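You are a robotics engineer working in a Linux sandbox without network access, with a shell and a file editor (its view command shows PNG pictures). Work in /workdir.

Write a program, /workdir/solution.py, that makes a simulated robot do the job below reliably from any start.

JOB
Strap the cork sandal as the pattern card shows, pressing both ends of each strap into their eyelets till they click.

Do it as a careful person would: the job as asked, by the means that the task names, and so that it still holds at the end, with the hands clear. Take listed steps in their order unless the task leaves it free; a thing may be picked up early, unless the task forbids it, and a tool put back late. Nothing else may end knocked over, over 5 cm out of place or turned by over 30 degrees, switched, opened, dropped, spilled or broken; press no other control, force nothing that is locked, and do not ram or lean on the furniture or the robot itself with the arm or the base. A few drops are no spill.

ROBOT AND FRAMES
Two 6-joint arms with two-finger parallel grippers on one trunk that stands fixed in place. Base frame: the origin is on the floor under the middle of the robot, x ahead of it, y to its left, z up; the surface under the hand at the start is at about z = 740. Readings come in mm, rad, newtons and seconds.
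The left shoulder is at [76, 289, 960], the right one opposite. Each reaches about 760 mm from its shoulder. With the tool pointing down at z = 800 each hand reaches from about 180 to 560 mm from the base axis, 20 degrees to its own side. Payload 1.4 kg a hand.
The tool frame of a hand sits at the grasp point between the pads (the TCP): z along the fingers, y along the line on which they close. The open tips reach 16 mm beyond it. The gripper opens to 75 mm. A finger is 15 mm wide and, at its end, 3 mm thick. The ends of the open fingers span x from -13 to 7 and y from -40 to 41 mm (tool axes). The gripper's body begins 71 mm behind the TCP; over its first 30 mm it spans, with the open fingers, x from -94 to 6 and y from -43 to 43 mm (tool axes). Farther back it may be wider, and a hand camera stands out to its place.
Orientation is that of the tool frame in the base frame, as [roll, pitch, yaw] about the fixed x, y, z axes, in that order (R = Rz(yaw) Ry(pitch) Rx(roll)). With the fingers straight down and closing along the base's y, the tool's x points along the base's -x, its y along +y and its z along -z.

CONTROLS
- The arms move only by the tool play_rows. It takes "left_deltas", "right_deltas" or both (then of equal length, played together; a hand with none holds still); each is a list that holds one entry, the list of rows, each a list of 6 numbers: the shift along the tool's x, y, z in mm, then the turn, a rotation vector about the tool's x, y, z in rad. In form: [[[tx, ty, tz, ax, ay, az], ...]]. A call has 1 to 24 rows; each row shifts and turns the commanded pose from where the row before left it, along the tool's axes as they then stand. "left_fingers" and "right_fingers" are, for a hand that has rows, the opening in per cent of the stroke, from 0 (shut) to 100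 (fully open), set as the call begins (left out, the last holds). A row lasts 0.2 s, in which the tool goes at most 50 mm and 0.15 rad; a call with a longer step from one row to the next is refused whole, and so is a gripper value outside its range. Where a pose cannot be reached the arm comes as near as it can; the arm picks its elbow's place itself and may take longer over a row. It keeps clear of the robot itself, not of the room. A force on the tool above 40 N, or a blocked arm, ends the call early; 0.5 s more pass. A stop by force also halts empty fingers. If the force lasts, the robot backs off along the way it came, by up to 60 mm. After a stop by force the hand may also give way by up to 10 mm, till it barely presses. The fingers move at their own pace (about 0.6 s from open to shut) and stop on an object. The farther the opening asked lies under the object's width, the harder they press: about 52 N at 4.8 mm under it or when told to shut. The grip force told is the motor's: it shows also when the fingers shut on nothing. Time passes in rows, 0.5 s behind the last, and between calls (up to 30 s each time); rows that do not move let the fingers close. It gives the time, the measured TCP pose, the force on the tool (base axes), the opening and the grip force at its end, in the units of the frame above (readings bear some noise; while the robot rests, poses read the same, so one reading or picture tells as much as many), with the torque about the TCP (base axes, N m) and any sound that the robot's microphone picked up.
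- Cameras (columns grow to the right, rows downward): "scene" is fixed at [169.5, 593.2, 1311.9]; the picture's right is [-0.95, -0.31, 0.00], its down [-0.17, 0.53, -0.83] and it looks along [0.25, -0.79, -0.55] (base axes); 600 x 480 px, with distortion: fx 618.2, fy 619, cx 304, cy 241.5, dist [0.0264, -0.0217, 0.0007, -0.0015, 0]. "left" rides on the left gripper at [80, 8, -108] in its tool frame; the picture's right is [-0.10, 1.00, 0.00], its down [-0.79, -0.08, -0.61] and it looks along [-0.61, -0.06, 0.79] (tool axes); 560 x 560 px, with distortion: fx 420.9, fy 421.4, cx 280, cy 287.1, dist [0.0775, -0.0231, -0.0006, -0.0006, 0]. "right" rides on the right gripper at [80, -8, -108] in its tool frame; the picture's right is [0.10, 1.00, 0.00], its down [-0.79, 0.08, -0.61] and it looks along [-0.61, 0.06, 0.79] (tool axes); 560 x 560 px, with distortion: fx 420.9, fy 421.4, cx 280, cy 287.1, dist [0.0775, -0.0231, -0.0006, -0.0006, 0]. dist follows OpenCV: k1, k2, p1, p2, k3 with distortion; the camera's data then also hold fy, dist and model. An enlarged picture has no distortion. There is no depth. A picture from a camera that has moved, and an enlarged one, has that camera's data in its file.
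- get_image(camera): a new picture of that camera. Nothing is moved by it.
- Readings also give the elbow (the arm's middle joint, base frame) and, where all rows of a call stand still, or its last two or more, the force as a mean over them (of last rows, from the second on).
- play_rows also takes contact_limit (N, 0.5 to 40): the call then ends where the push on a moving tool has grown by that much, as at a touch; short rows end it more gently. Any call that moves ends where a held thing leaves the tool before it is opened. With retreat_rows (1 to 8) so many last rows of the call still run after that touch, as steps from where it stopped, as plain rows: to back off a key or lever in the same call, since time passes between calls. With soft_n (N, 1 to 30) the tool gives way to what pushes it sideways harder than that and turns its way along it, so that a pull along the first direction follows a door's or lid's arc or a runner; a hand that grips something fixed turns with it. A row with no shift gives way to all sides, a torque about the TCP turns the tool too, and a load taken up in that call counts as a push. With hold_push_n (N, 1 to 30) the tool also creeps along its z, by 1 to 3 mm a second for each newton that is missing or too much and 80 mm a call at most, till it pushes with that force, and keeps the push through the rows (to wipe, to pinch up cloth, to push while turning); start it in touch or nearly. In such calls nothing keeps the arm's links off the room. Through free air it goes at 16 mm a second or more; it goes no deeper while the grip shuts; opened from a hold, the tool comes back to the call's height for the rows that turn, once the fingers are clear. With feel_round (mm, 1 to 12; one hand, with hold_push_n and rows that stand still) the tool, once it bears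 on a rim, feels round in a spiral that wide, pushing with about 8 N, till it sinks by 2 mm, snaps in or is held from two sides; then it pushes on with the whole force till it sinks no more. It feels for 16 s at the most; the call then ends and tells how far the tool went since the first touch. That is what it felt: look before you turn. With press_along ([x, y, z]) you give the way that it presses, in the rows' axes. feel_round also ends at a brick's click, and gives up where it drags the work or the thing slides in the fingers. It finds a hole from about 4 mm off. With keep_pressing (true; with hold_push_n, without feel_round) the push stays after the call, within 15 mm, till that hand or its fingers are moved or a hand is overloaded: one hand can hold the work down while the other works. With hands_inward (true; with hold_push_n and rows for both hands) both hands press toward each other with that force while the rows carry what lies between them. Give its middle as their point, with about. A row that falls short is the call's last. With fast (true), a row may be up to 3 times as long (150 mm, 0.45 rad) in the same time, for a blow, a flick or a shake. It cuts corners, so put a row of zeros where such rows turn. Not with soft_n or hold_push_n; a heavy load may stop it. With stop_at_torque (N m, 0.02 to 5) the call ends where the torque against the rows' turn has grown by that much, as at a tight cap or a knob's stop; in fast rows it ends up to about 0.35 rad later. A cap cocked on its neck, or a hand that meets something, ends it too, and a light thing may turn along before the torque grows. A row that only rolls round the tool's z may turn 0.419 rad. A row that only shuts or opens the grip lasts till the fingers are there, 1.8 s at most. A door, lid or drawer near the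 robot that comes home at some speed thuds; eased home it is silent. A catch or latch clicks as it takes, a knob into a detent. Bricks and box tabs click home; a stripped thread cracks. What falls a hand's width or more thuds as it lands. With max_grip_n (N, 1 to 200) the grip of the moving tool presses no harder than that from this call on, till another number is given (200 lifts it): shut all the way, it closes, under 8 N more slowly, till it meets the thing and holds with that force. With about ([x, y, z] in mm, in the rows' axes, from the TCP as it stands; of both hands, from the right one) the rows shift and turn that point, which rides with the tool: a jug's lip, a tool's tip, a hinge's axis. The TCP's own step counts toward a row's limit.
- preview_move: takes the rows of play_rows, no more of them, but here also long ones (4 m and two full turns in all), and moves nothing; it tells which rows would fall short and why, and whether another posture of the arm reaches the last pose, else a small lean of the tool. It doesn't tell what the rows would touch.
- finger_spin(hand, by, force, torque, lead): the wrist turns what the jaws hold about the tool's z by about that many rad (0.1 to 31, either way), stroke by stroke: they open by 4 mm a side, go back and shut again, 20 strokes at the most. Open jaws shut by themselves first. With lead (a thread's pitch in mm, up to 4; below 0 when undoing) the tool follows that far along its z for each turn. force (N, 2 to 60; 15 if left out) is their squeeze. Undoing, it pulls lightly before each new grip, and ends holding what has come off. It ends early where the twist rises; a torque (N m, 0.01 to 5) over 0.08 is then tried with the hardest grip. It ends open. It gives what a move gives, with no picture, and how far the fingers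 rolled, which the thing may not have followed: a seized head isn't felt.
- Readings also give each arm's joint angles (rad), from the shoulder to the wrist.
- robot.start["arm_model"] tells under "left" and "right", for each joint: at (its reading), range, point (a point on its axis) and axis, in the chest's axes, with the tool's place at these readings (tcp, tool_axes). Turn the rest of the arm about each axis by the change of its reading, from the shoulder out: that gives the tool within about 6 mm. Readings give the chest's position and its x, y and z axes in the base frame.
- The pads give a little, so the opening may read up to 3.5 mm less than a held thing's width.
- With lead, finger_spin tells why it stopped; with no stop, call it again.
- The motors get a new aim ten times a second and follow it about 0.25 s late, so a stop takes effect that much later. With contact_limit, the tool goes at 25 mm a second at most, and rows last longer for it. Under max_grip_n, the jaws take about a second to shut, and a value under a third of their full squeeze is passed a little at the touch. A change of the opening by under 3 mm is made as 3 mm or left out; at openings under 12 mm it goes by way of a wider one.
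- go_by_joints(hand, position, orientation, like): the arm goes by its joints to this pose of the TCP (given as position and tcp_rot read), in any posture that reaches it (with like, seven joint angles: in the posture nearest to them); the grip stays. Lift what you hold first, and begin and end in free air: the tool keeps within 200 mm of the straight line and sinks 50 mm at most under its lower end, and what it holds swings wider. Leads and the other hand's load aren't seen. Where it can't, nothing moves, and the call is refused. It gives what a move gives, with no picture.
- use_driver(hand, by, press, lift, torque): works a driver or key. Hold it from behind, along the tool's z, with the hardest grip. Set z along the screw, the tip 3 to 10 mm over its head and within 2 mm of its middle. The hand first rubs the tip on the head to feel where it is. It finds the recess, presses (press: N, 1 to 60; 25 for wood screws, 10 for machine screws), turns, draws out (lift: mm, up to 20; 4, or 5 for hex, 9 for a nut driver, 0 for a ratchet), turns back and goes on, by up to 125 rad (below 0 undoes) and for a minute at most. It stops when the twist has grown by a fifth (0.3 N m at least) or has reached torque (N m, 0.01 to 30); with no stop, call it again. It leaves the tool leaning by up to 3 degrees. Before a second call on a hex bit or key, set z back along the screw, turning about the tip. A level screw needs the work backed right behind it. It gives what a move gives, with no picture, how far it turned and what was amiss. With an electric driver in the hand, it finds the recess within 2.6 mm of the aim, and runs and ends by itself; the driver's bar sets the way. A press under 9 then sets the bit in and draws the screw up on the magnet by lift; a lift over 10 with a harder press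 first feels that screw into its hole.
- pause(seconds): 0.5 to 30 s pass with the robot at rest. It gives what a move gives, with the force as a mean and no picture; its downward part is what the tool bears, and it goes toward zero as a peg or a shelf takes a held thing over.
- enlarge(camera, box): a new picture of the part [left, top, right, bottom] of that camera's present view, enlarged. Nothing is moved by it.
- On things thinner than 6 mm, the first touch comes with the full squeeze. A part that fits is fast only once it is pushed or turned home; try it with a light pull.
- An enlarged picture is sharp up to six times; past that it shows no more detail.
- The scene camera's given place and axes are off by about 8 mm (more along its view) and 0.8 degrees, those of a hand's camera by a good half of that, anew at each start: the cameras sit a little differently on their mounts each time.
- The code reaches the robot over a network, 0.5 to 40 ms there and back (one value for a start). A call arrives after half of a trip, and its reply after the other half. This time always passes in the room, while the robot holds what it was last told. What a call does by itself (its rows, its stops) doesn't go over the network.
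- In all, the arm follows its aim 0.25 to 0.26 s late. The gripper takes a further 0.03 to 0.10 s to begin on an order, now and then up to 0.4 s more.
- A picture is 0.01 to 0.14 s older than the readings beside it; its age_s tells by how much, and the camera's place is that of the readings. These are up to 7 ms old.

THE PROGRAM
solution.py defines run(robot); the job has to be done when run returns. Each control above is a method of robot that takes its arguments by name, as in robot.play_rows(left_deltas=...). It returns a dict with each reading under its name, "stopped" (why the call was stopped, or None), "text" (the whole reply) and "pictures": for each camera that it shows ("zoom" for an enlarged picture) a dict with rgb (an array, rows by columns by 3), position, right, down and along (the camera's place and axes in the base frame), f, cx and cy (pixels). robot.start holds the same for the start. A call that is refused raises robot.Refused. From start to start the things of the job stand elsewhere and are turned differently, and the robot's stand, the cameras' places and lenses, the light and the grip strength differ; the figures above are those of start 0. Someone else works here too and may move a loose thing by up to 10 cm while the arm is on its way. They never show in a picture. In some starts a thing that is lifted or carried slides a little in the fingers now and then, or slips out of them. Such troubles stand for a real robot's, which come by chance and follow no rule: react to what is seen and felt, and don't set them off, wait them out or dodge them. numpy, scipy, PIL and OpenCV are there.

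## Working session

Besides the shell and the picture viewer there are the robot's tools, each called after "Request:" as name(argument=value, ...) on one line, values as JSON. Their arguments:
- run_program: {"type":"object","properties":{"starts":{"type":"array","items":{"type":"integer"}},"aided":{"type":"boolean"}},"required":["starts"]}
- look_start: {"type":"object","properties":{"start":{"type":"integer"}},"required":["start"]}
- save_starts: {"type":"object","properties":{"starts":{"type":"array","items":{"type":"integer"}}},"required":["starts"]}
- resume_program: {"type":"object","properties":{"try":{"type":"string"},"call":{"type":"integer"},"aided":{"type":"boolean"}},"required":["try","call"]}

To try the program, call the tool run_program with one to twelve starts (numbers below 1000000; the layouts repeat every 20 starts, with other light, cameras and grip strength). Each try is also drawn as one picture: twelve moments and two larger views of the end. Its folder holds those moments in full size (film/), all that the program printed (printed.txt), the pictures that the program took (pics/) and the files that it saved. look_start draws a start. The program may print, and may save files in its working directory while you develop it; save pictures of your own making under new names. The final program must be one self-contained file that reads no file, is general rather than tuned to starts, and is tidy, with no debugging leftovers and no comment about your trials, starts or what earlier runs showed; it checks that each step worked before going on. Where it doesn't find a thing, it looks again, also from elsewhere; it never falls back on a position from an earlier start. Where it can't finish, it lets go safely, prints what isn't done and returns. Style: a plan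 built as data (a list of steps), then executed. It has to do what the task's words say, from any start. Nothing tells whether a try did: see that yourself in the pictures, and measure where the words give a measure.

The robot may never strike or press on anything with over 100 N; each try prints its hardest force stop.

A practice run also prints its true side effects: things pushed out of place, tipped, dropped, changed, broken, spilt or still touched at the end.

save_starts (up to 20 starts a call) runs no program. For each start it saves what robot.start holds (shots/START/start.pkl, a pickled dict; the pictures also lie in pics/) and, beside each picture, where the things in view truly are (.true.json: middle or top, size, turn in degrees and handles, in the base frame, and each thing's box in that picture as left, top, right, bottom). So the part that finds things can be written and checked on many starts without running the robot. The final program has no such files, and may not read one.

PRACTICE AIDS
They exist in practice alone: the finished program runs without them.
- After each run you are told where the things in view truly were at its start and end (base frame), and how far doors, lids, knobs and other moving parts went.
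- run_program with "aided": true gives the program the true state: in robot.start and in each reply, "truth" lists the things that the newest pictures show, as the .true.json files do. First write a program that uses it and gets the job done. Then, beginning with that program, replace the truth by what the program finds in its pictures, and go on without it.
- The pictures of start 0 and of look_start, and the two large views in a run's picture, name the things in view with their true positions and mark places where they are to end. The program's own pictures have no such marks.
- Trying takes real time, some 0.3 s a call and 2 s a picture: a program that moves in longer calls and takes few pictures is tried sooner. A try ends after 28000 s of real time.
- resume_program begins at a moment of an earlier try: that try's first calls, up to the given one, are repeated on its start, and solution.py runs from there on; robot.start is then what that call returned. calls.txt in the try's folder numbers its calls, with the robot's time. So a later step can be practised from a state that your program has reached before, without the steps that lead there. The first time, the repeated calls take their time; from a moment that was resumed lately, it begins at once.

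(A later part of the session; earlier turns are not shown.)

```bash
cd /workdir && ls dev/src && wc -l dev/src/*.py && cat dev/b.sh && cat dev/src/a_head.py dev/src/b_view.py
```

```text
a_head.py
b_view.py
c_see.py
d_rig.py
dbg.py
e_cal.py
f_take.py
g_press.py
x1.py
x2.py
x3.py
x4.py
  192 dev/src/a_head.py
  128 dev/src/b_view.py
  211 dev/src/c_see.py
  216 dev/src/d_rig.py
   36 dev/src/dbg.py
  196 dev/src/e_cal.py
  170 dev/src/f_take.py
  104 dev/src/g_press.py
   17 dev/src/x1.py
   22 dev/src/x2.py
   20 dev/src/x3.py
   46 dev/src/x4.py
 1358 total
#!/bin/bash
cd /workdir/dev/src; cat [a-h]_*.py > ../core.py; if [ $# -gt 0 ]; then cat ../core.py dbg.py "$@" > ../../solution.py; else cp ../core.py ../../solution.py; fi; python3 -m py_compile ../../solution.py; wc -l ../../solution.py
"""Straps a cork sandal as its pattern card shows.

Each hand first learns from pictures of the sole where its camera and fingertips truly are. Then, strap
by strap, one hand picks an end off the table and turns it pin down, the other takes the end that now
hangs free, and each presses its pin into an eyelet until it snaps.

Lengths are in mm and angles, where not said otherwise, in degrees. Poses are 4 x 4 matrices in the sole's
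frame: origin in the middle of its top face, x to the toe, y to the left, z up.
"""
import itertools

import cv2
import numpy as np
from scipy.interpolate import CubicSpline
from scipy.ndimage import gaussian_filter1d, map_coordinates
from scipy.optimize import least_squares
from scipy.spatial.transform import Rotation

# The pattern card: colour, then the eyelets (row 1 is at the toe) in the order in which they are filled.
PATTERN = [("red", "2R", "1L"), ("white", "2L", "1R"), ("green", "3R", "3L"), ("black", "4L", "4R")]

# The straps: length from end to end, and how far the free end hangs below one that is held pin down.
STRAP_LENGTH = {"red": 158, "white": 176, "green": 196, "black": 221}
STRAP_DROP = {"red": 33, "white": 56, "green": 77, "black": 103}

# The sole: its eyelets, and the y of its two edges at stations that lie closer towards heel and toe.
EYELETS = {name: np.array([x, y, 0.0]) for name, (x, y) in {
    "1L": (73.8, 34.1), "1R": (73.8, -30.8), "2L": (29.5, 31.1), "2R": (29.5, -34.1),
    "3L": (-14.8, 16.0), "3R": (-14.8, -25.7), "4L": (-68.9, 19.9), "4R": (-68.9, -22.1)}.items()}
SOLE_LENGTH = 246.0
SOLE_EDGES = [
    [8.6, 13.1, 20.1, 25.5, 29.2, 31.1, 30.6, 29.1, 27.2, 26.3, 31.4,
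     38.4, 43.9, 45.3, 44.8, 42.0, 37.0, 31.1, 24.5, 17.0, 12.8],
    [-9.6, -14.7, -22.0, -27.4, -31.1, -33.0, -32.6, -33.0, -34.9, -36.0, -39.5,
     -43.2, -45.2, -44.0, -41.5, -37.1, -30.7, -23.8, -16.4, -8.9, -3.2]]
RING_TOP = 0.5           # the height of an eyelet's ring
RING_BANDS = [2.8, 3.7, 5.6, 6.5, 8.0]    # outer radii of its hole, liner, face and rim, and of the cork round it
TABLE = -32.0            # the table's height below the sole's top
TABLE_IN_BASE = 740.0    # and above the floor
JIG = np.array([[[-138, -59, -99], [138, 59, -23]], [[-14, -57, -99], [62, 57, -9]], [[-14, -46, -99], [134, 46, 0]],
                [[-134, -39, -99], [0, 39, 0]]])    # boxes round its board, its side blocks and the sole's two halves

# A strap's brass end, with the origin in its middle and z to the pin's tip: (z, radius) of its two parts.
PIN = [(13, 1.6), (12.3, 2.25), (3, 2.25)]
BARREL = [(3, 5.6), (2.6, 6), (-9, 6), (-13, 3.5)]
PIN_TIP = np.array([0, 0, 13.0])
HOME = 3.0               # the height of an end's middle once it has snapped in

UP = np.array([0.0, 0.0, 1.0])


class Trouble(Exception):
    """A step did not work."""


# ---------------------------------------------------------------------------------------------- geometry

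def unit(v):
    return v / np.linalg.norm(v, axis=-1, keepdims=True)


def turn(vector):
    return cv2.Rodrigues(np.array(vector, float))[0]


def rotvec(matrix):
    return Rotation.from_matrix(matrix).as_rotvec()


def pose(rotation=np.eye(3), position=(0, 0, 0)):
    matrix = np.eye(4)
    matrix[:3, :3], matrix[:3, 3] = rotation, position
    return matrix


def inverse(frame):
    return pose(frame[:3, :3].T, -frame[:3, :3].T @ frame[:3, 3])


def apply(frame, points):
    return np.asarray(points, float) @ frame[:3, :3].T + frame[:3, 3]


def shifted(frame, shift):
    return pose(position=shift) @ frame


def twist(x):
    """The pose for a shift x[:3] and a turn x[3:6] (rad)."""
    return pose(turn(x[3:6]), x[:3])


def difference(a, b):
    """Shift and turn (rad) from pose a to pose b, in a's axes."""
    step = inverse(a) @ b
    return np.r_[step[:3, 3], rotvec(step[:3, :3])]


def angle_about(axis, a, b):
    """The turn (rad) about an axis that brings direction a to direction b."""
    return np.arctan2(axis @ np.cross(a, b), a @ b - (a @ axis) * (b @ axis))


def level(heading):
    return np.array([np.cos(np.radians(heading)), np.sin(np.radians(heading)), 0.0])


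def heading_of(v):
    return np.degrees(np.arctan2(v[1], v[0]))


def facing(heading, tilt, roll=0.0):
    """Tool axes with the camera opposite to the heading; a tilt below 0 points the fingers towards it."""
    heading, tilt, roll = np.radians([heading, tilt, roll])
    return turn(heading * UP) @ np.diag([-1.0, 1, -1]) @ turn([0, tilt, 0]) @ turn([roll, 0, 0])


def pointing(axis, position):
    """A pose whose z is the given direction and whose y is level."""
    axis = unit(axis)
    side = level(heading_of(axis) + 90)
    return pose(np.c_[np.cross(side, axis), side, axis], position)


def degrees_between(a, b):
    return np.degrees(np.arccos(np.clip(unit(a) @ unit(b), -1, 1)))


def placing(rotation, tool_point, target):
    """The tool pose with these axes that brings a point of the tool to the target."""
    return pose(rotation, target - rotation @ np.asarray(tool_point, float))


class Chain:
    """Kinematics of an arm as its motors read it: a turntable, three pitch joints, a yaw and a roll joint."""

    def __init__(self, start, side):
        model = start["arm_model"][side]
        chest = pose(np.array(start["chest axes"], float).T, start["chest position"])
        used = [i for i, (low, high) in enumerate(model["range"]) if high > low]
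        self.rest = np.array(model["at"])[used]
        self.limits = np.array(model["range"])[used]
        self.points = apply(chest, np.array(model["point"])[used])
        self.axes = unit(np.array(model["axis"])[used] @ chest[:3, :3].T)
        self.tool = chest @ pose(Rotation.from_matrix(np.array(model["tool_axes"]).T).as_matrix(), model["tcp"])
        self.wrist = self.points[5] + self.axes[5] * ((self.points[4] - self.points[5]) @ self.axes[5])

    def forward(self, q):
        """The tool's pose in the base frame, and a point on and the direction of each joint's axis."""
        frame, points, axes = np.eye(4), [], []
        for point, axis, angle in zip(self.points, self.axes, q - self.rest):
            points.append(apply(frame, point))
            axes.append(frame[:3, :3] @ axis)
            rotation = turn(axis * angle)
            frame = frame @ pose(rotation, point - rotation @ point)
        return frame @ self.tool, np.array(points), np.array(axes)

    def jacobian(self, q):
        """Tool shift (m) and turn (rad) for each joint's turn (rad)."""
        tool, points, axes = self.forward(q)
        return np.vstack([np.cross(axes, tool[:3, 3] - points).T / 1000, axes.T])

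    def solve(self, target):
        """The joint angles for a tool pose, or None if the arm is too short for it."""
        (foot, shoulder, elbow, forearm, _, _), (upright, pitch, _, _, yaw, roll) = self.points, self.axes
        motion = target @ inverse(self.tool)
        wrist = apply(motion, self.wrist)
        swing = angle_about(upright, self.wrist - foot, wrist - foot)
        back = turn(-swing * upright)
        wrist, rotation = foot + back @ (wrist - foot), back @ motion[:3, :3]
        aim = rotation @ roll
        sense = np.sign(np.cross(yaw, roll) @ pitch)
        veer = sense * (np.arcsin(np.clip(aim @ pitch, -1, 1)) - np.arcsin(roll @ pitch))
        dip = angle_about(pitch, turn(veer * yaw) @ roll, aim)
        spin = rotvec((turn(dip * pitch) @ turn(veer * yaw)).T @ rotation) @ roll
        span = wrist - turn(dip * pitch) @ (self.wrist - forearm) - shoulder
        upper, lower = elbow - shoulder, forearm - elbow
        cosine = (span @ span - upper @ upper - lower @ lower) / (2 * np.linalg.norm(upper) * np.linalg.norm(lower))
        if abs(cosine) > 1:
            return None
        bend = np.arccos(cosine) - angle_about(pitch, upper, lower)
        lift = angle_about(pitch, upper + turn(bend * pitch) @ lower, span)
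        q = self.rest + [swing, lift, bend, dip - lift - bend, veer, spin]
        middle = self.limits.mean(axis=1)
        return (q - middle + np.pi) % (2 * np.pi) - np.pi + middle

    def margin(self, q):
        """How far (rad) a posture keeps from the joint limits and from a stretched elbow."""
        if q is None:
            return -1.0
        stretched = self.rest[2] - angle_about(self.axes[1], *np.diff(self.points[1:4], axis=0))
        return min((q - self.limits[:, 0]).min(), (self.limits[:, 1] - q).min(), (q[2] - stretched) / 3)


# ------------------------------------------------------------------------------------------------ vision

class View:
    """A picture and the pose of its camera (axes: right, down, along)."""

    def __init__(self, picture, frame):
        self.rgb = picture["rgb"].astype(np.float32)
        self.frame = frame
        self.focal = np.array([picture["f"], picture.get("fy", picture["f"])])
        self.centre = np.array([picture["cx"], picture["cy"]])
        self.dist = picture.get("dist", np.zeros(5))

    def project(self, points, frame=None):
        local = apply(inverse(self.frame if frame is None else frame), points)
        x, y = np.moveaxis(local[..., :2] / np.maximum(local[..., 2:], 1.0), -1, 0)
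        k1, k2, p1, p2, k3 = self.dist
        r = np.minimum(x * x + y * y, 1.5)
        gain = 1 + r * (k1 + r * (k2 + r * k3))
        return self.centre + self.focal * np.stack([x * gain + 2 * p1 * x * y + p2 * (r + 2 * x * x),
                                                    y * gain + 2 * p2 * x * y + p1 * (r + 2 * y * y)], axis=-1)

    def rays(self, pixels):
        """The directions in which pixels look."""
        lens = np.array([[self.focal[0], 0, self.centre[0]], [0, self.focal[1], self.centre[1]], [0, 0, 1]])
        flat = cv2.undistortPoints(np.array(pixels, float).reshape(-1, 1, 2), lens, np.array(self.dist, float))[:, 0]
        return unit(np.c_[flat, np.ones(len(flat))]) @ self.frame[:3, :3].T

    def scale(self, point):
        """Pixels per mm at a point."""
        return self.focal[0] / apply(inverse(self.frame), point)[2]

    def shows(self, points, border=2):
        pixels = self.project(points)
        return ((pixels > border) & (pixels < np.array(self.rgb.shape[1::-1]) - 1 - border)).all(axis=-1)

    def plan(self, xs, ys, z):
        """The picture laid on a level plane (rows go with x, columns with y), and where it has data."""
        points = np.stack(np.broadcast_arrays(xs[:, None], ys[None, :], z), axis=-1)
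        pixels = self.project(points).astype(np.float32)
        return cv2.remap(self.rgb, pixels, None, cv2.INTER_LINEAR), self.shows(points)


def sample(image, pixels):
    return map_coordinates(image, [pixels[..., 1], pixels[..., 0]], order=1, cval=np.nan)


def sole_outline(count=150):
    """Evenly spaced points round the sole's top face, and their outward normals."""
    stations, fine = np.linspace(0, np.pi, len(SOLE_EDGES[0])), np.linspace(0, np.pi, 200)
    left, right = (np.c_[-SOLE_LENGTH / 2 * np.cos(fine), CubicSpline(stations, edge)(fine), 0 * fine]
                   for edge in SOLE_EDGES)
    loop = np.vstack([left, right[::-1], left[:1]])
    run = np.r_[0, np.cumsum(np.linalg.norm(np.diff(loop, axis=0), axis=1))]
    points = np.stack([np.interp(np.linspace(0, run[-1], count, endpoint=False), run, c) for c in loop.T], axis=1)
    return points, unit(np.cross(UP, np.roll(points, -1, axis=0) - np.roll(points, 1, axis=0)))


OUTLINE, OUTWARD = sole_outline()


def cork(rgb):
    """A channel in which the cork stands out from jig, table and fingers."""
    return rgb[..., 0] - 0.5 * rgb[..., 2]


def search_sole(view, reach, turns):
    """Finds the outline within reach of the origin, a little stretched if need be; gives the camera's pose."""
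    step, half = 2.0, 72
    span = np.arange(-half - int(reach / step), half + int(reach / step) + 1) * step
    image, known = view.plan(span, span, 0.0)
    image = cv2.GaussianBlur(cork(image), (0, 0), 1.0)
    slope = np.stack(np.gradient(image), axis=-1)
    slope *= (cv2.erode(known.astype(np.uint8), np.ones((7, 7))) / (np.linalg.norm(slope, axis=-1) + 4))[..., None]
    best = (-np.inf, None)
    for angle, long, wide in itertools.product(turns, (0.88, 0.94, 1, 1.06, 1.12), (0.92, 1, 1.08)):
        shape = turn(np.radians(angle) * UP) @ np.diag([long, wide, 1])
        points = OUTLINE @ shape.T
        stencil = np.zeros((2 * half + 1, 2 * half + 1, 2), np.float32)
        stencil[tuple(np.rint(points[:, :2] / step).astype(int).T + half)] = -(OUTWARD @ shape.T)[:, :2]
        _, score, _, (column, row) = cv2.minMaxLoc(cv2.matchTemplate(slope.astype(np.float32), stencil, cv2.TM_CCORR))
        if score > best[0]:
            best = (score, points + [span[row + half], span[column + half], 0], angle)
    _, points, angle = best
    pixels = view.project(points)
    guess = inverse(pose(turn(np.radians(angle) * UP), points.mean(axis=0) - OUTLINE.mean(axis=0))) @ view.frame

    def misfit(x):
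        return np.r_[(view.project(OUTLINE, twist(x) @ guess) - pixels).ravel(), x[:3] / 3, x[3:] * 100]

    return twist(least_squares(misfit, np.zeros(6)).x) @ guess


def slopes(image, pixels, normals, offsets):
    """How fast an image's value grows (per pixel) along lines through the pixels."""
    profiles = sample(image, pixels[:, None] + normals[:, None] * offsets[:, None])
    return gaussian_filter1d(profiles, 2, axis=1, order=1, mode="nearest") / (offsets[1] - offsets[0])


def strongest(responses, offsets):
    """Where along each line the response peaks, and how high; 0 where it has no peak or leaves the picture."""
    whole, responses = np.isfinite(responses).all(axis=1), np.nan_to_num(responses)
    peak = np.clip(responses.argmax(axis=1), 1, len(offsets) - 2)
    before, top, after = (responses[np.arange(len(peak)), peak + k] for k in (-1, 0, 1))
    between = np.clip((after - before) / (2 * (2 * top - before - after) + 1e-9), -1, 1)
    return offsets[peak] + between * (offsets[1] - offsets[0]), top * whole * (top >= np.maximum(before, after))


def fit_sole(view, frame):
    """Fits the camera's pose to the sole's edge. Gives it and the share of the edge that fits."""
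    image = cv2.GaussianBlur(cork(view.rgb), (0, 0), 0.6)
    for reach in (10, 6, 4, 3):
        pixels = view.project(OUTLINE, frame)
        normal = unit(np.roll(pixels, -1, axis=0) - np.roll(pixels, 1, axis=0)) @ [[0, 1], [-1, 0]]
        normal *= np.sign(np.sum(normal * (view.project(OUTLINE + OUTWARD, frame) - pixels), axis=1))[:, None]
        offsets = np.arange(-reach, reach + 0.01, 0.25)
        place, strength = strongest(-slopes(image, pixels, normal, offsets), offsets)
        edge, seen = pixels + normal * place[:, None], strength > 4
        if seen.sum() < 30:
            return frame, 0.0

        def misfit(x):
            return np.sum((view.project(OUTLINE, frame @ twist(x)) - edge) * normal, axis=1)[seen]

        fit = least_squares(misfit, np.zeros(6), loss="cauchy", f_scale=reach / 7, x_scale=[1] * 3 + [0.005] * 3)
        frame = frame @ twist(fit.x)
    return frame, np.sum(np.abs(fit.fun) < 0.7) / len(OUTLINE)
```

```bash
cd /workdir && cat dev/src/c_see.py
```

```text
def brass(rgb):
    """How yellow a colour is: about 0.75 on brass, 0.3 on cork and 0 on the table, the straps and the fingers."""
    return np.maximum(rgb[..., :2].min(axis=-1) - rgb[..., 2], 0) / (rgb[..., 1] + 10)


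def find_fingertip(view, tip):
    """The pixel of a finger's inner tip corner, seen against the cork, or None."""
    scale, (column, row) = view.scale(tip), view.project(tip)
    smooth = cv2.GaussianBlur(view.rgb, (0, 0), 1.5)
    warmth = (smooth[..., 0] - smooth[..., 2]) / (smooth[..., 0] + smooth[..., 2] + 20)
    behind = np.median(warmth[:max(int(row - 6 * scale), 10)])
    finger = np.percentile(warmth[int(row + 6 * scale):], 5)
    grey = cv2.morphologyEx(np.uint8(warmth < 0.6 * behind + 0.4 * finger), cv2.MORPH_OPEN, np.ones((5, 5)))
    _, labels = cv2.connectedComponents(grey)
    if behind - finger < 0.05 or not labels[-1].any():
        return None
    mask = labels == np.bincount(labels[-1][labels[-1] > 0]).argmax()
    top = mask.any(axis=1).argmax()
    if abs(top - row) > 8 * scale:
        return None
    near, far = (np.flatnonzero(mask[int(top + depth * scale)]) for depth in (1.0, 4.0))
    inner = near[0] if tip[1] > 0 else near[-1]
    if abs(inner - column) > 10 * scale or not 1.5 < len(near) / scale < 4.5 or len(far) / scale > 7.5:
        return None
    return np.array([inner, top], float)


def find_ring(view, place, reach, hides):
    """Where an empty eyelet near a place seems to lie, or None: glare changes its colours, but not its circles."""
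    if not view.shows(place):
        return None
    pitch, half = 0.2, 42
    span = np.arange(-half - int(reach / pitch), half + int(reach / pitch) + 1) * pitch
    points = np.stack(np.broadcast_arrays(place[0] + span[:, None], place[1] + span, RING_TOP), axis=-1)
    image, known = view.plan(place[0] + span, place[1] + span, RING_TOP)
    if hides:
        known &= cv2.resize(np.float32(hides(view, points[::5, ::5])), known.shape) < 0.1
    band = np.digitize(np.hypot(*np.mgrid[-half:half + 1, -half:half + 1]) * pitch, RING_BANDS)
    bands = [np.float32(band == index) for index in range(len(RING_BANDS))]

    def summed(values, stencil):
        return cv2.matchTemplate(np.float32(values * known), stencil, cv2.TM_CCORR)

    counts, match = np.array([summed(1, stencil) + 1 for stencil in bands]), 0
    for values, noise in (brass(image), 0.02), (image[..., 1], 2.0), (image[..., 2], 2.0):
        values = values - values.mean()
        sums = np.array([summed(values, stencil) for stencil in bands])
        flat = sums.sum(axis=0) ** 2 / counts.sum(axis=0)
        whole = summed(values ** 2, sum(bands)) - flat + noise ** 2 * counts.sum(axis=0)
        match += ((sums ** 2 / counts).sum(axis=0) - flat) / whole / 3
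    match *= counts.sum(axis=0) > 0.6 * sum(bands).sum()
    row, column = np.unravel_index(match.argmax(), match.shape)
    if match[row, column] < 0.38 or match[max(row - 1, 0):row + 2, max(column - 1, 0):column + 2].astype(bool).sum() < 9:
        return None
    return points[row + half, column + half]


def register(view, names, reach, doubt, hides=None):
    """Corrects a view's pose by the empty eyelets in it; doubt is how far it may be off (mm, rad).

    Gives the number of eyelets that fit and the covariance of the pose.
    """
    given, pivot = view.frame, pose(position=[0, 0, np.linalg.norm(view.frame[:3, 3])])
    spread, count, covariance = np.repeat(doubt, 3), 0, None
    for reach in (reach, 2):
        found = [(EYELETS[name], find_ring(view, EYELETS[name], reach, hides)) for name in names]
        found = [(place + RING_TOP * UP, view.project(seen), view.scale(seen)) for place, seen in found
                 if seen is not None]
        if not found:
            view.frame = given
            return 0, None
        places, pixels, scales = (np.array(column) for column in zip(*found))

        def gaps(frame):
            return (view.project(places, frame) - pixels) / np.maximum(0.12 * scales, 0.25)[:, None]

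        def misfit(x):
            return np.r_[gaps(given @ pivot @ twist(x * spread) @ inverse(pivot)).ravel(), x]

        x = least_squares(misfit, np.zeros(6), loss="soft_l1", f_scale=2).x
        view.frame = given @ pivot @ twist(x * spread) @ inverse(pivot)
        count = np.sum(np.linalg.norm(gaps(view.frame), axis=1) < 4)
        rates = np.array([(gaps(view.frame @ twist(1e-4 * e)) - gaps(view.frame)).ravel() * 1e4 for e in np.eye(6)])
        covariance = np.linalg.inv(rates @ rates.T + 1e-6 * np.eye(6))
    return count, covariance


def brass_spots(view):
    """The middles of the brass patches in a picture."""
    mask = np.uint8(brass(cv2.GaussianBlur(view.rgb, (0, 0), 1.0)) > 0.5)
    _, _, stats, middles = cv2.connectedComponentsWithStats(cv2.morphologyEx(mask, cv2.MORPH_CLOSE, np.ones((3, 3))))
    return middles[(stats[:, cv2.CC_STAT_AREA] > 20) & (stats[:, cv2.CC_STAT_AREA] < 4000)]


def crossings(first, second):
    """The places at which the rays to brass patches in two views meet."""
    spots = brass_spots(first), brass_spots(second)
    if min(len(part) for part in spots) == 0:
        return []
    places, a, b = [], first.frame[:3, 3], second.frame[:3, 3]
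    for u, v in itertools.product(first.rays(spots[0]), second.rays(spots[1])):
        s, t = np.linalg.lstsq(np.c_[u, -v], b - a, rcond=None)[0]
        if min(s, t) > 60 and np.linalg.norm(a + s * u - b - t * v) < 7:
            places.append((a + s * u + b + t * v) / 2)
    return places


def search_end(views, place, lying=False):
    """The pose near a place in which an end covers the brass in the views best, and the worst view's score."""
    inside = [(z, 0) for z in (-11, -7, -3, 1, 5, 7, 9, 11)] + [(z, r) for z in (-8, -3, 1.5) for r in (-4.3, 4.3)]
    outside = [(16, 0), (-16, 0)] + [(z, side * r) for side in (1, -1)
                                     for z, r in ((-14, 6), (-8, 8), (-3, 8), (2, 8), (5.5, 4.6), (9, 4.3), (12, 4.3))]
    lengthwise, sideways = np.array(inside + outside).T[:, :, None]
    signs = np.r_[np.full(len(inside), 1 / len(inside)), np.full(len(outside), -1 / len(outside))]
    images = [np.clip(cv2.GaussianBlur(brass(view.rgb), (0, 0), 0.5 * view.scale(place)) * 2.5 - 0.6, 0, 1)
              for view in views]
    free = np.array([1, 1, 0 if lying else 1])
    random = np.random.default_rng(0)
    middles, axes = np.tile(place, (30, 1)), random.normal(size=(30, 3)) * free
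    for shift, swing in ((3, 3), (2, 0.4), (1.2, 0.25), (0.7, 0.15), (0.4, 0.08)):
        middles = np.repeat(middles, 40, axis=0) + shift * random.normal(size=(1200, 3)) * free
        axes = unit(np.repeat(axes, 40, axis=0) + swing * random.normal(size=(1200, 3)) * free)
        scores = []
        for view, image in zip(views, images):
            across = unit(np.cross(axes, middles - view.frame[:3, 3]))
            points = middles[:, None] + lengthwise * axes[:, None] + sideways * across[:, None]
            scores.append(np.nan_to_num(sample(image, view.project(points))) @ signs)
        best = np.argsort(-np.sum(scores, axis=0))[:30]
        middles, axes, score = middles[best], axes[best], np.min(scores, axis=0)[best[0]]
    return pointing(axes[0], middles[0]), score


def strap_colour(views, end):
    """The colour of the cord that leaves an end."""
    def colour(lengths, radii):
        points = apply(end, [(r * np.cos(a), r * np.sin(a), z) for z in lengths for r in radii for a in (0, 2, 4)])
        seen = np.vstack([np.stack([sample(view.rgb[..., c], view.project(points)) for c in range(3)], axis=-1)
                          for view in views])
        return np.median(np.nan_to_num(seen), axis=0) + 5

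    (red, green, _), metal = colour(range(-22, -15), [1.0]), colour(range(-8, 2), [2.0, 4.0])
    if red > 1.6 * green:
        return "red"
    if green > 1.35 * red:
        return "green"
    return "white" if green > metal[1] else "black"


END_PARTS = [np.array([(r * np.cos(a), r * np.sin(a), z) for z, r in part for a in np.arange(48) * np.pi / 24])
             for part in (PIN, BARREL)]


def silhouette(view, end):
    """Points of an end (in its frame) along its outline in a view, and the outline's normals there."""
    hulls = [part[cv2.convexHull(np.float32(view.project(apply(end, part))), returnPoints=False)[:, 0]]
             for part in END_PARTS]
    scale, points, normals = view.scale(end[:3, 3]), [], []
    for hull, other in zip(hulls, hulls[::-1]):
        loop = np.vstack([hull, hull[:1]])
        run = np.r_[0, np.cumsum(np.linalg.norm(np.diff(view.project(apply(end, loop)), axis=0), axis=1))]
        spaced = np.stack([np.interp(np.arange(0, run[-1], 0.7 * scale), run, c) for c in loop.T], axis=1)
        pixels, border = view.project(apply(end, spaced)), np.float32(view.project(apply(end, other)))
        normal = unit(np.roll(pixels, -1, axis=0) - np.roll(pixels, 1, axis=0)) @ [[0, 1], [-1, 0]]
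        normal *= np.sign(np.sum(normal * (pixels - pixels.mean(axis=0)), axis=1))[:, None]
        outer = np.array([cv2.pointPolygonTest(border, tuple(pixel), True) < -0.6 * scale for pixel in pixels])
        points.append(spaced[outer])
        normals.append(normal[outer])
    return np.vstack(points), np.vstack(normals)


def fit_end(views, guess, doubts, prior, hides=None, reaches=(2.5, 1.6, 1.0, 0.8)):
    """Fits an end to its outline in the views. Gives its pose and, for each view, the length of outline that fits.

    doubts: by how many mm each view may be off; prior(end): further residuals; hides(view, points): which
    points of the outline can't be seen.
    """
    def moved(x):
        return guess @ twist(np.r_[x[:5], 0])

    def slid(x, index):
        return views[index].frame @ pose(position=np.r_[x[5 + 2 * index:7 + 2 * index] * doubts[index], 0])

    scales = [view.scale(guess[:3, 3]) for view in views]
    images = [[cv2.GaussianBlur(image, (0, 0), max(0.6, 0.1 * scale))
               for image in (brass(view.rgb), np.log(view.rgb.mean(axis=-1) + 20))] for view, scale in zip(views, scales)]
    x = np.zeros(5 + 2 * len(views))
    for reach in reaches:
        edges = []
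        for index, (view, image, scale) in enumerate(zip(views, images, scales)):
            points, normals = silhouette(view, moved(x))
            pixels = view.project(apply(moved(x), points), slid(x, index))
            offsets = np.arange(-1, 1.001, 0.1 / reach) * max(reach * scale, 2.5)
            yellow, bright = (slopes(channel, pixels, normals, offsets) for channel in image)
            place, strength = strongest(np.maximum(-yellow, 0) + 0.35 * np.abs(bright), offsets)
            seen = strength * max(0.6 * scale, 2.5) > 0.1
            if hides:
                seen &= ~hides(view, apply(moved(x), points))
            edges.append((points[seen], normals[seen], (pixels + normals * place[:, None])[seen]))

        def gaps(x):
            return [np.sum((view.project(apply(moved(x), points), slid(x, index)) - edge) * normals, axis=1) / scale
                    for index, (view, scale, (points, normals, edge)) in enumerate(zip(views, scales, edges))]

        def misfit(x):
            gap, soft = np.concatenate(gaps(x)), reach / 4
            return np.r_[np.sign(gap) * np.sqrt(np.log1p((gap / soft) ** 2)) * soft / 0.3, x[5:], prior(moved(x))]

        x = least_squares(misfit, x, x_scale=np.r_[1, 1, 1, 0.1, 0.1, np.ones(len(x) - 5)], ftol=1e-4).x
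    return moved(x), [0.7 * np.sum(np.abs(gap) < max(0.3, 0.7 / scale)) for gap, scale in zip(gaps(x), scales)]
```

```bash
cd /workdir && cat dev/src/d_rig.py
```

```text
# ------------------------------------------------------------------------------------------------- robot

STROKE = 75.0
OPENING = 22.0                      # of the fingers round a barrel
TIP = np.array([7.0, 0.0, 16.0])    # midway between the fingertips' corners on the camera's side, in tool axes
HAND_BOXES = np.array([[[-94, -60, -110], [7, 60, -71]], [[-100, -55, -280], [12, 55, -110]],
                       [[7, -17, -127], [99, 17, -107]]], float)    # the gripper's body, the wrist and the camera
TRUNK = np.array([[-500, -500, 0], [180, 500, 865]])                  # in the base frame


def hand_points(gap):
    """Points on the outside of a hand whose fingers are gap apart, in tool axes; the fingertips come first."""
    fingers = [(x, side * (gap / 2 + thickness), z) for x, z, thickness in
               ((7, 16, 3), (-2, 16, 3), (-12, 6, 5), (7, 5, 5), (7, -6, 8), (7, -17, 10),
                (7, -30, 13), (-35, -25, 13), (-65, -50, 18))
               for side in (1, -1)]
    boxes = [point for low, high in HAND_BOXES for point in itertools.product(*np.linspace(low, high, 3).T)]
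    return np.array(fingers + boxes)


def box_gap(points, low, high):
    """About how far points lie outside a box (below 0: inside)."""
    return np.maximum(low - points, points - high).max(axis=-1)


def hand_gap(points, gap):
    """About how far points (in tool axes) lie outside a hand whose fingers are gap apart."""
    x, y, z = points[..., 0], np.abs(points[..., 1]) - gap / 2, points[..., 2]
    fingers = np.maximum.reduce([x - 7, z - 16, -71 - z, -y, y - 3 - 0.25 * (16 - z), 0.73 * (z - 16) - 0.69 * (x + 2)])
    return np.minimum.reduce([fingers] + [box_gap(points, *box) for box in HAND_BOXES])


def end_gap(points):
    """About how far points (in an end's frame) lie outside it and the first bit of its cord."""
    radius, z = np.hypot(points[..., 0], points[..., 1]), points[..., 2]
    return np.minimum(np.maximum(radius - 6, np.abs(z + 5) - 8), np.maximum(radius - 2.5, np.abs(z + 15) - 28))


def sight_lines(points, eye):
    """Samples of the lines from points to a camera, closer together near the points."""
    way = eye - points
    length = np.linalg.norm(way, axis=-1, keepdims=True)
    steps = np.minimum(np.geomspace(1, 250, 28)[:, None], length[..., None, :] - 45)
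    return points[..., None, :] + steps * (way / length)[..., None, :]


def clearance(tool, gap=STROKE, card=145):
    """How far a hand keeps from table, jig, sole and card; but for the fingertips, 8 mm count as none."""
    points = apply(tool, hand_points(gap))
    x, _, z = points.T
    gaps = np.minimum.reduce([z - TABLE + 2.5, (card - x) * 0.91 + (z - TABLE) * 0.42]
                             + [box_gap(points, *box) for box in JIG])
    return min(gaps[:12].min(), gaps[12:].min() - 8)


def given_frame(picture):
    """A camera's pose in the base frame as the robot tells it."""
    axes = np.array([picture["right"], picture["down"], picture["along"]], float).T
    return pose(Rotation.from_matrix(axes).as_matrix(), picture["position"])


class Arm:
    """An arm and its camera, with a model of how their true poses differ from what the motors read."""

    # Joint offsets (rad), sag of the joints (rad for each m of lever), the camera's mount, the sole's place.
    USUAL = np.r_[[0] * 6, [0.005, 0.003, 0.011, 0.093, 0.138], [0] * 12]
    SPREAD = np.r_[[0.04] * 6, [0.007, 0.004, 0.008, 0.04, 0.05], [5] * 3, [0.008] * 3, 25, 25, 8, 0.01, 0.01, 0.05]

    def __init__(self, rig, side):
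        self.rig, self.side = rig, side
        self.sign = 1 if side == "left" else -1
        self.chain = Chain(rig.reading, side)
        self.lens = rig.reading["pictures"][side]
        self.mount = inverse(self.read_pose()) @ given_frame(self.lens)
        self.base = np.eye(4)
        self.errors = self.USUAL
        self.sole_sights, self.tip_sights = [], []
        self.held = None    # the pose, in the tool's frame, of the strap end between the fingers

    def read(self, name):
        return self.rig.reading[f"{self.side}_{name}"]

    def gap(self):
        return self.read("grip_width")

    def read_pose(self):
        return pose(Rotation.from_euler("xyz", self.read("tcp_rot")).as_matrix(), self.read("position"))

    def joints(self):
        q = self.chain.solve(self.read_pose())
        return np.delete(self.read("joint angles"), 2) if q is None else q

    def slack(self, q, errors):
        """How far each joint truly stands from its reading."""
        tool, points, axes = self.chain.forward(q)
        levers = np.sum(axes * np.cross(UP, apply(tool, [-20, 0, -110]) - points), axis=1) / 1000
        elbow = axes[1] @ np.cross(UP, points[2] - points[1]) / 1000
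        return errors[:6] + np.r_[0, errors[6] * elbow + errors[7] * levers[1], errors[8:11] * levers[2:5], 0]

    def tool(self, q=None, errors=None):
        q, errors = self.joints() if q is None else q, self.errors if errors is None else errors
        return twist(errors[17:]) @ self.base @ self.chain.forward(q + self.slack(q, errors))[0]

    def eye(self, errors=None):
        """The camera's pose in the tool's frame."""
        return self.mount @ twist((self.errors if errors is None else errors)[11:17])

    def solve(self, target):
        q = self.chain.solve(inverse(twist(self.errors[17:]) @ self.base) @ target)
        return None if q is None else q - self.slack(q, self.errors)

    def margin(self, target):
        return self.chain.margin(self.solve(target))

    def learn(self):
        """Fits the error model to all sights of the sole and of the fingertips."""
        def misfit(errors):
            eye = self.eye(errors)
            parts = [weight @ difference(seen, self.tool(q, errors) @ eye) for q, seen, weight in self.sole_sights]
            parts += [(view.project(point, eye) - pixel) / view.scale(point) / 0.1
                      for view, point, pixel in self.tip_sights]
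            return np.concatenate(parts + [(errors - self.USUAL) / self.SPREAD])

        self.errors = least_squares(misfit, self.errors, x_scale=self.SPREAD, loss="soft_l1", f_scale=3,
                                    ftol=1e-4).x

    def view(self):
        picture = self.rig.robot.get_image(camera=self.side)["pictures"][self.side]
        return View(picture, self.tool() @ self.eye())

    def zoom(self, point, radius):
        """An enlarged view of all that lies within a radius of a point."""
        wide = View(self.lens, self.tool() @ self.eye())
        size = np.array(wide.rgb.shape[1::-1])
        half = np.clip(radius * wide.scale(point), 47, size.min() / 2)
        middle = np.clip(wide.project(point), half, size - half)
        box = [int(v) for v in np.r_[middle - half, middle + half]]
        return View(self.rig.robot.enlarge(camera=self.side, box=box)["pictures"]["zoom"], wide.frame)

    def move(self, target, **options):
        self.rig.move({self: target}, **options)

    def fingers(self, opening, rest=4):
        """Sets the opening (mm) and gives the one that is reached."""
        self.rig.play({self: np.zeros((rest, 6))}, {self: opening})
        return self.gap()


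class Rig:
    """The robot and its latest readings."""

    def __init__(self, robot):
        self.robot, self.reading = robot, robot.start
        self.arms = self.left, self.right = Arm(self, "left"), Arm(self, "right")
        self.filled = {}    # the colour in each eyelet that is done
        self.snaps = 0

    def other(self, arm):
        return self.left if arm is self.right else self.right

    def empty_eyelets(self):
        return [name for name in EYELETS if name not in self.filled]

    def cords(self, rule=all):
        """Points on the ends that stand on the sole, and along the arch of each strap with all (or any) of them in."""
        points = [EYELETS[name] + height * UP for name in self.filled for height in (5, 15, 25)]
        for colour, *names in PATTERN:
            if rule(name in self.filled for name in names):
                a, b = (EYELETS[name] for name in names)
                half = np.linalg.norm(b - a) / 2
                height = np.sqrt(2 * ((STRAP_LENGTH[colour] - 26) / np.pi) ** 2 - half ** 2)
                points += [(a + b) / 2 + (b - a) / 2 * np.cos(t) + (16 + height * np.sin(t)) * UP
                           for t in np.linspace(0, np.pi, 15)]
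        return np.reshape(points, (-1, 3))

    def play(self, rows, openings=None):
        for first in range(0, len(next(iter(rows.values()))), 24):
            order = {f"{arm.side}_deltas": [part[first:first + 24].tolist()] for arm, part in rows.items()}
            order.update({f"{arm.side}_fingers": 100 * gap / STROKE for arm, gap in (openings or {}).items()})
            self.reading = self.robot.play_rows(**order)
            self.snaps += any(line.startswith("heard") and "snap" in line for line in self.reading["text"].splitlines())
            if self.reading["stopped"]:
                raise Trouble(self.reading["stopped"])

    def move(self, targets, openings=None, step=35.0, within=4.0, tries=2):
        """Brings tools to their targets together, and corrects what the soft joints leave."""
        for _ in range(tries):
            goals = {arm: arm.solve(target) for arm, target in targets.items()}
            if min(arm.chain.margin(goal) for arm, goal in goals.items()) < 0:
                raise Trouble("a pose is out of reach")
            for count in itertools.count(1):
                rows = {arm: rows_along(arm.chain, arm.joints(), goal, count) for arm, goal in goals.items()}
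                if all(np.linalg.norm(part.reshape(-1, 2, 3) / [[step], [0.12]], axis=2).max() <= 1
                       for part in rows.values()):
                    break
            self.play(rows, openings)
            left = [difference(arm.tool(), target) for arm, target in targets.items()]
            miss = max(np.linalg.norm(d[:3]) + 30 * np.linalg.norm(d[3:]) for d in left)
            if miss < within:
                break
        if miss > 12:
            raise Trouble("a hand fell short of its pose")


def rows_along(chain, start, goal, count):
    """Rows from one posture to another: in a straight line where the tool turns little, else joint by joint."""
    first = chain.forward(start)[0]
    whole = difference(first, chain.forward(goal)[0])
    shares = np.linspace(0, 1, count + 1)
    if np.linalg.norm(whole[3:]) < 0.35:
        way = [first @ twist(share * whole) for share in shares]
    else:
        way = [chain.forward(start + share * (goal - start))[0] for share in shares]
    return np.array([difference(a, b) for a, b in zip(way, way[1:])])
```

```bash
cd /workdir && cat dev/src/e_cal.py
```

```text
# ------------------------------------------------------------------------------------ moving and looking

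def room(arm, tool, gap=None, other_tool=None):
    """How far a hand keeps from the trunk, from the straps on the sole and from a margin round the other hand."""
    other, gap = arm.rig.other(arm), arm.gap() if gap is None else gap
    between = inverse(tool) @ (other.tool() if other_tool is None else other_tool)
    return min(box_gap(apply(inverse(arm.base) @ tool, hand_points(gap)), *TRUNK).min(),
               hand_gap(apply(inverse(tool), arm.rig.cords()), gap).min(initial=np.inf),
               hand_gap(apply(between, hand_points(other.gap())), gap).min() - 15,
               hand_gap(apply(inverse(between), hand_points(gap)), other.gap()).min() - 15)


def crowding(arm, tools, other_tool=None):
    """A cost that grows as the poses of a hand come near anything else."""
    least = min(room(arm, tool, OPENING, other_tool) for tool in tools)
    return 4 * max(20 - least, 0) + 10 * max(5 - least, 0)


def cord_gap(rig, points):
    """How far points keep from the straps on the sole, as these stand or are about to."""
    return np.linalg.norm(points[:, None] - rig.cords(any), axis=-1).min(initial=np.inf) - 5


def sight_room(arm, eye, target):
    """How far the line from an arm's camera to a target keeps from the other hand and from standing straps."""
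    other = arm.rig.other(arm)
    line = target + np.arange(25, np.linalg.norm(eye - target), 8)[:, None] * unit(eye - target)
    return min(cord_gap(arm.rig, line), hand_gap(apply(inverse(other.tool()), line), other.gap()).min())


def base_pose(arm, rotation, position):
    return twist(arm.errors[17:]) @ arm.base @ pose(rotation, position)


def rest_pose(arm):
    """Out of the other hand's way and high above everything on the table."""
    return base_pose(arm, facing(0, -10), [290, 340 * arm.sign, TABLE_IN_BASE + 220])


def admitted(arm, stops):
    """Whether the robot finds that it can take a hand through these poses."""
    postures = [arm.joints()] + [arm.solve(stop) for stop in stops]
    if min(arm.chain.margin(q) for q in postures[1:]) < 0.01:
        return False
    rows = np.vstack([rows_along(arm.chain, a, b, 4) for a, b in zip(postures, postures[1:])])
    return "fall short" not in arm.rig.robot.preview_move(**{f"{arm.side}_deltas": [rows.tolist()]})["text"]


def route(arm, target, then=()):
    """The stops on the clearest way to a pose from which the hand can go on to some others, or None."""
    def least_gap(tools):
        return np.array([min(clearance(tool, arm.gap()) for tool in tools), min(room(arm, tool) for tool in tools)])

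    def shortfall(stops):
        postures = [arm.joints()] + [arm.solve(stop) for stop in stops]
        if any(q is None for q in postures):
            return np.inf
        tools = [arm.tool(a + share * (b - a)) for a, b in zip(postures, postures[1:]) for share in np.arange(8) / 8]
        return max(0, *(wanted - least_gap(tools)))

    wanted = np.minimum(least_gap([arm.tool(), target]) - 3, 15)
    ways = [[target]] + [[shifted(tool, max(height - tool[2, 3], 0) * UP) for tool in (arm.tool(), target)] + [target]
                         for height in (60, 110, 150)]
    if arm.held is None:
        ways += [[way[0], rest_pose(arm)] + way[1:] for way in ways[1:]]
    for allowed in (0, 12):
        for way in ways:
            if shortfall(way) <= allowed and admitted(arm, way + list(then)):
                return way
    return None


def follow(arm, stops, **options):
    if stops is None:
        raise Trouble(f"the {arm.side} hand has no free way")
    for stop in stops[:-1]:
        if np.abs(difference(arm.tool(), stop)).max() > 0.1:
            arm.move(stop, **{**options, "tries": 1})
    arm.move(stops[-1], **options)


def travel(arm, *targets, **options):
    """Takes a hand to the first of some poses to which there is a way."""
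    follow(arm, next(filter(None, (route(arm, target) for target in targets)), None), **options)


def retire(arm):
    travel(arm, rest_pose(arm), tries=1)


def viewpoints(arm, ray, target, distances):
    """All safe tool poses from which a ray of the camera (in its axes) meets the target."""
    tools = []
    for heading, tilt, roll, distance in itertools.product(range(-105, 106, 15), range(-45, 31, 15),
                                                           (-20, 0, 20), distances):
        tool = placing(facing(heading, tilt, roll), apply(arm.eye(), distance * unit(np.array(ray, float))), target)
        across = -arm.sign * apply(inverse(arm.base), apply(tool, [0, 0, -200]))[1]
        if across < 90 and arm.margin(tool) > 0.12 and clearance(tool) > 25 and room(arm, tool) > 20:
            tools.append(tool)
    return tools


def look_from(arm, target, direction, distance, avoid=()):
    """Takes the camera to where it looks at a target as nearly in a direction as it can, but in none to avoid."""
    def cost(tool):
        eye = (tool @ arm.eye())[:3, 3]
        return (degrees_between(target - eye, direction) + 3 * max(12 - sight_room(arm, eye, target), 0)
                + 6 * np.abs(arm.solve(tool) - arm.joints()).max() + abs(np.linalg.norm(target - eye) - distance) / 10
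                + sum(4 * max(25 - degrees_between(target - eye, seen), 0) for seen in avoid))

    travel(arm, *sorted(viewpoints(arm, (0, -0.2, 1), target, (distance, distance + 60)), key=cost)[:8], tries=1)
    return target - (arm.tool() @ arm.eye())[:3, 3]


def slanting(heading, dip):
    """The direction with this heading that goes down by the dip."""
    return level(heading) * np.cos(np.radians(dip)) - UP * np.sin(np.radians(dip))


# ------------------------------------------------------------------------------------------- calibration

def locate_sole(rig):
    """Finds the sole roughly, with any camera and from several places, and makes its frame the arms' frame."""
    middle = pose(position=[-400, 0, TABLE - TABLE_IN_BASE])
    pictures = rig.reading["pictures"]
    for heading in (None, 25, 50):
        if heading:
            rig.move({arm: base_pose(arm, facing(-arm.sign * heading, 0), [300, 200 * arm.sign, TABLE_IN_BASE + 250])
                      for arm in rig.arms})
            pictures = {name: rig.robot.get_image(camera=name)["pictures"][name] for name in pictures}
        for name in ("scene", "left", "right"):
            view = View(pictures[name], middle @ given_frame(pictures[name]))
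            frame, share = fit_sole(view, search_sole(view, 260, range(-45, 46, 3)))
            sole = view.frame @ inverse(frame)
            if share > 0.45 and sole[2, 2] > 0.98 and abs(sole[2, 3]) < 50:
                sole = pose(turn(np.radians(heading_of(sole[:3, 0])) * UP), sole[:3, 3] * [1, 1, 0])
                rig.left.base = rig.right.base = inverse(sole) @ middle
                rig.move({arm: rest_pose(arm) for arm in rig.arms}, tries=1)
                return
    raise Trouble("the sole was not found")


def sight_sole(arm, reach=0):
    """Takes a picture. If enough eyelets show in it near where they should, the arm learns from it."""
    view = arm.view()
    expected = view.frame
    if reach:
        view.frame, _ = fit_sole(view, search_sole(view, reach, range(-9, 10, 3)))
    count, covariance = register(view, arm.rig.empty_eyelets(), 8, (10, 0.08))
    if count >= 5 and np.linalg.norm(difference(view.frame, expected)[3:]) < 0.2:
        pivot = np.eye(6)
        pivot[:3, 3:] = np.cross(np.eye(3), [0, 0, 150])
        looseness = pivot @ np.diag(np.r_[[0.5] * 3, [0.002] * 3] ** 2) @ pivot.T
        arm.sole_sights.append((arm.joints(), view.frame, np.linalg.inv(np.linalg.cholesky(covariance + looseness))))
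        arm.learn()
    else:
        view.frame = expected
    return view


def calibrate(arm):
    """Looks at the sole from postures as unlike as can be, and at each fingertip against the cork."""
    postures = [arm.solve(tool) for tool in viewpoints(arm, (0, -0.25, 1), np.zeros(3), (210, 260))
                if (tool @ arm.eye())[2, 3] > 100]
    if not postures:
        raise Trouble("the sole is out of reach")
    chosen = [min(postures, key=lambda q: np.linalg.norm(q - arm.joints()))]
    for _ in range(13):
        chosen.append(max(postures, key=lambda q: min(np.linalg.norm((q - c) * [2, 2, 1, 1, 1.5, 0.6]) for c in chosen)))
    for batch in chosen[:8], chosen[8:11], chosen[11:]:
        while batch and len(arm.sole_sights) < 8:
            batch.sort(key=lambda q: np.abs(q - arm.joints()).max())
            stops = route(arm, arm.tool(batch.pop(0)))
            if stops:
                follow(arm, stops, tries=1)
                sight_sole(arm, 60 if len(arm.sole_sights) < 4 else 0)
    if len(arm.sole_sights) < 5:
        raise Trouble(f"the {arm.side} camera saw too little of the sole")
    for side in (1, -1):
        tip = TIP + [0, side * arm.gap() / 2, 0]
        tools = viewpoints(arm, apply(inverse(arm.eye()), tip), np.array([50.0, 0, 0]), (220, 250))
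        tools.sort(key=lambda tool: np.abs(arm.solve(tool) - arm.joints()).max() - (tool @ arm.eye())[2, 3] / 150)
        for first in range(0, 32, 8):
            travel(arm, *tools[first:first + 8], tries=1)
            view = arm.zoom(apply(arm.tool(), tip), 15)
            view.frame = arm.eye()
            pixel = find_fingertip(view, tip)
            if pixel is not None:
                arm.tip_sights.append((view, tip, pixel))
                break
        else:
            raise Trouble(f"a fingertip of the {arm.side} hand was not seen")
    arm.learn()
    retire(arm)
```

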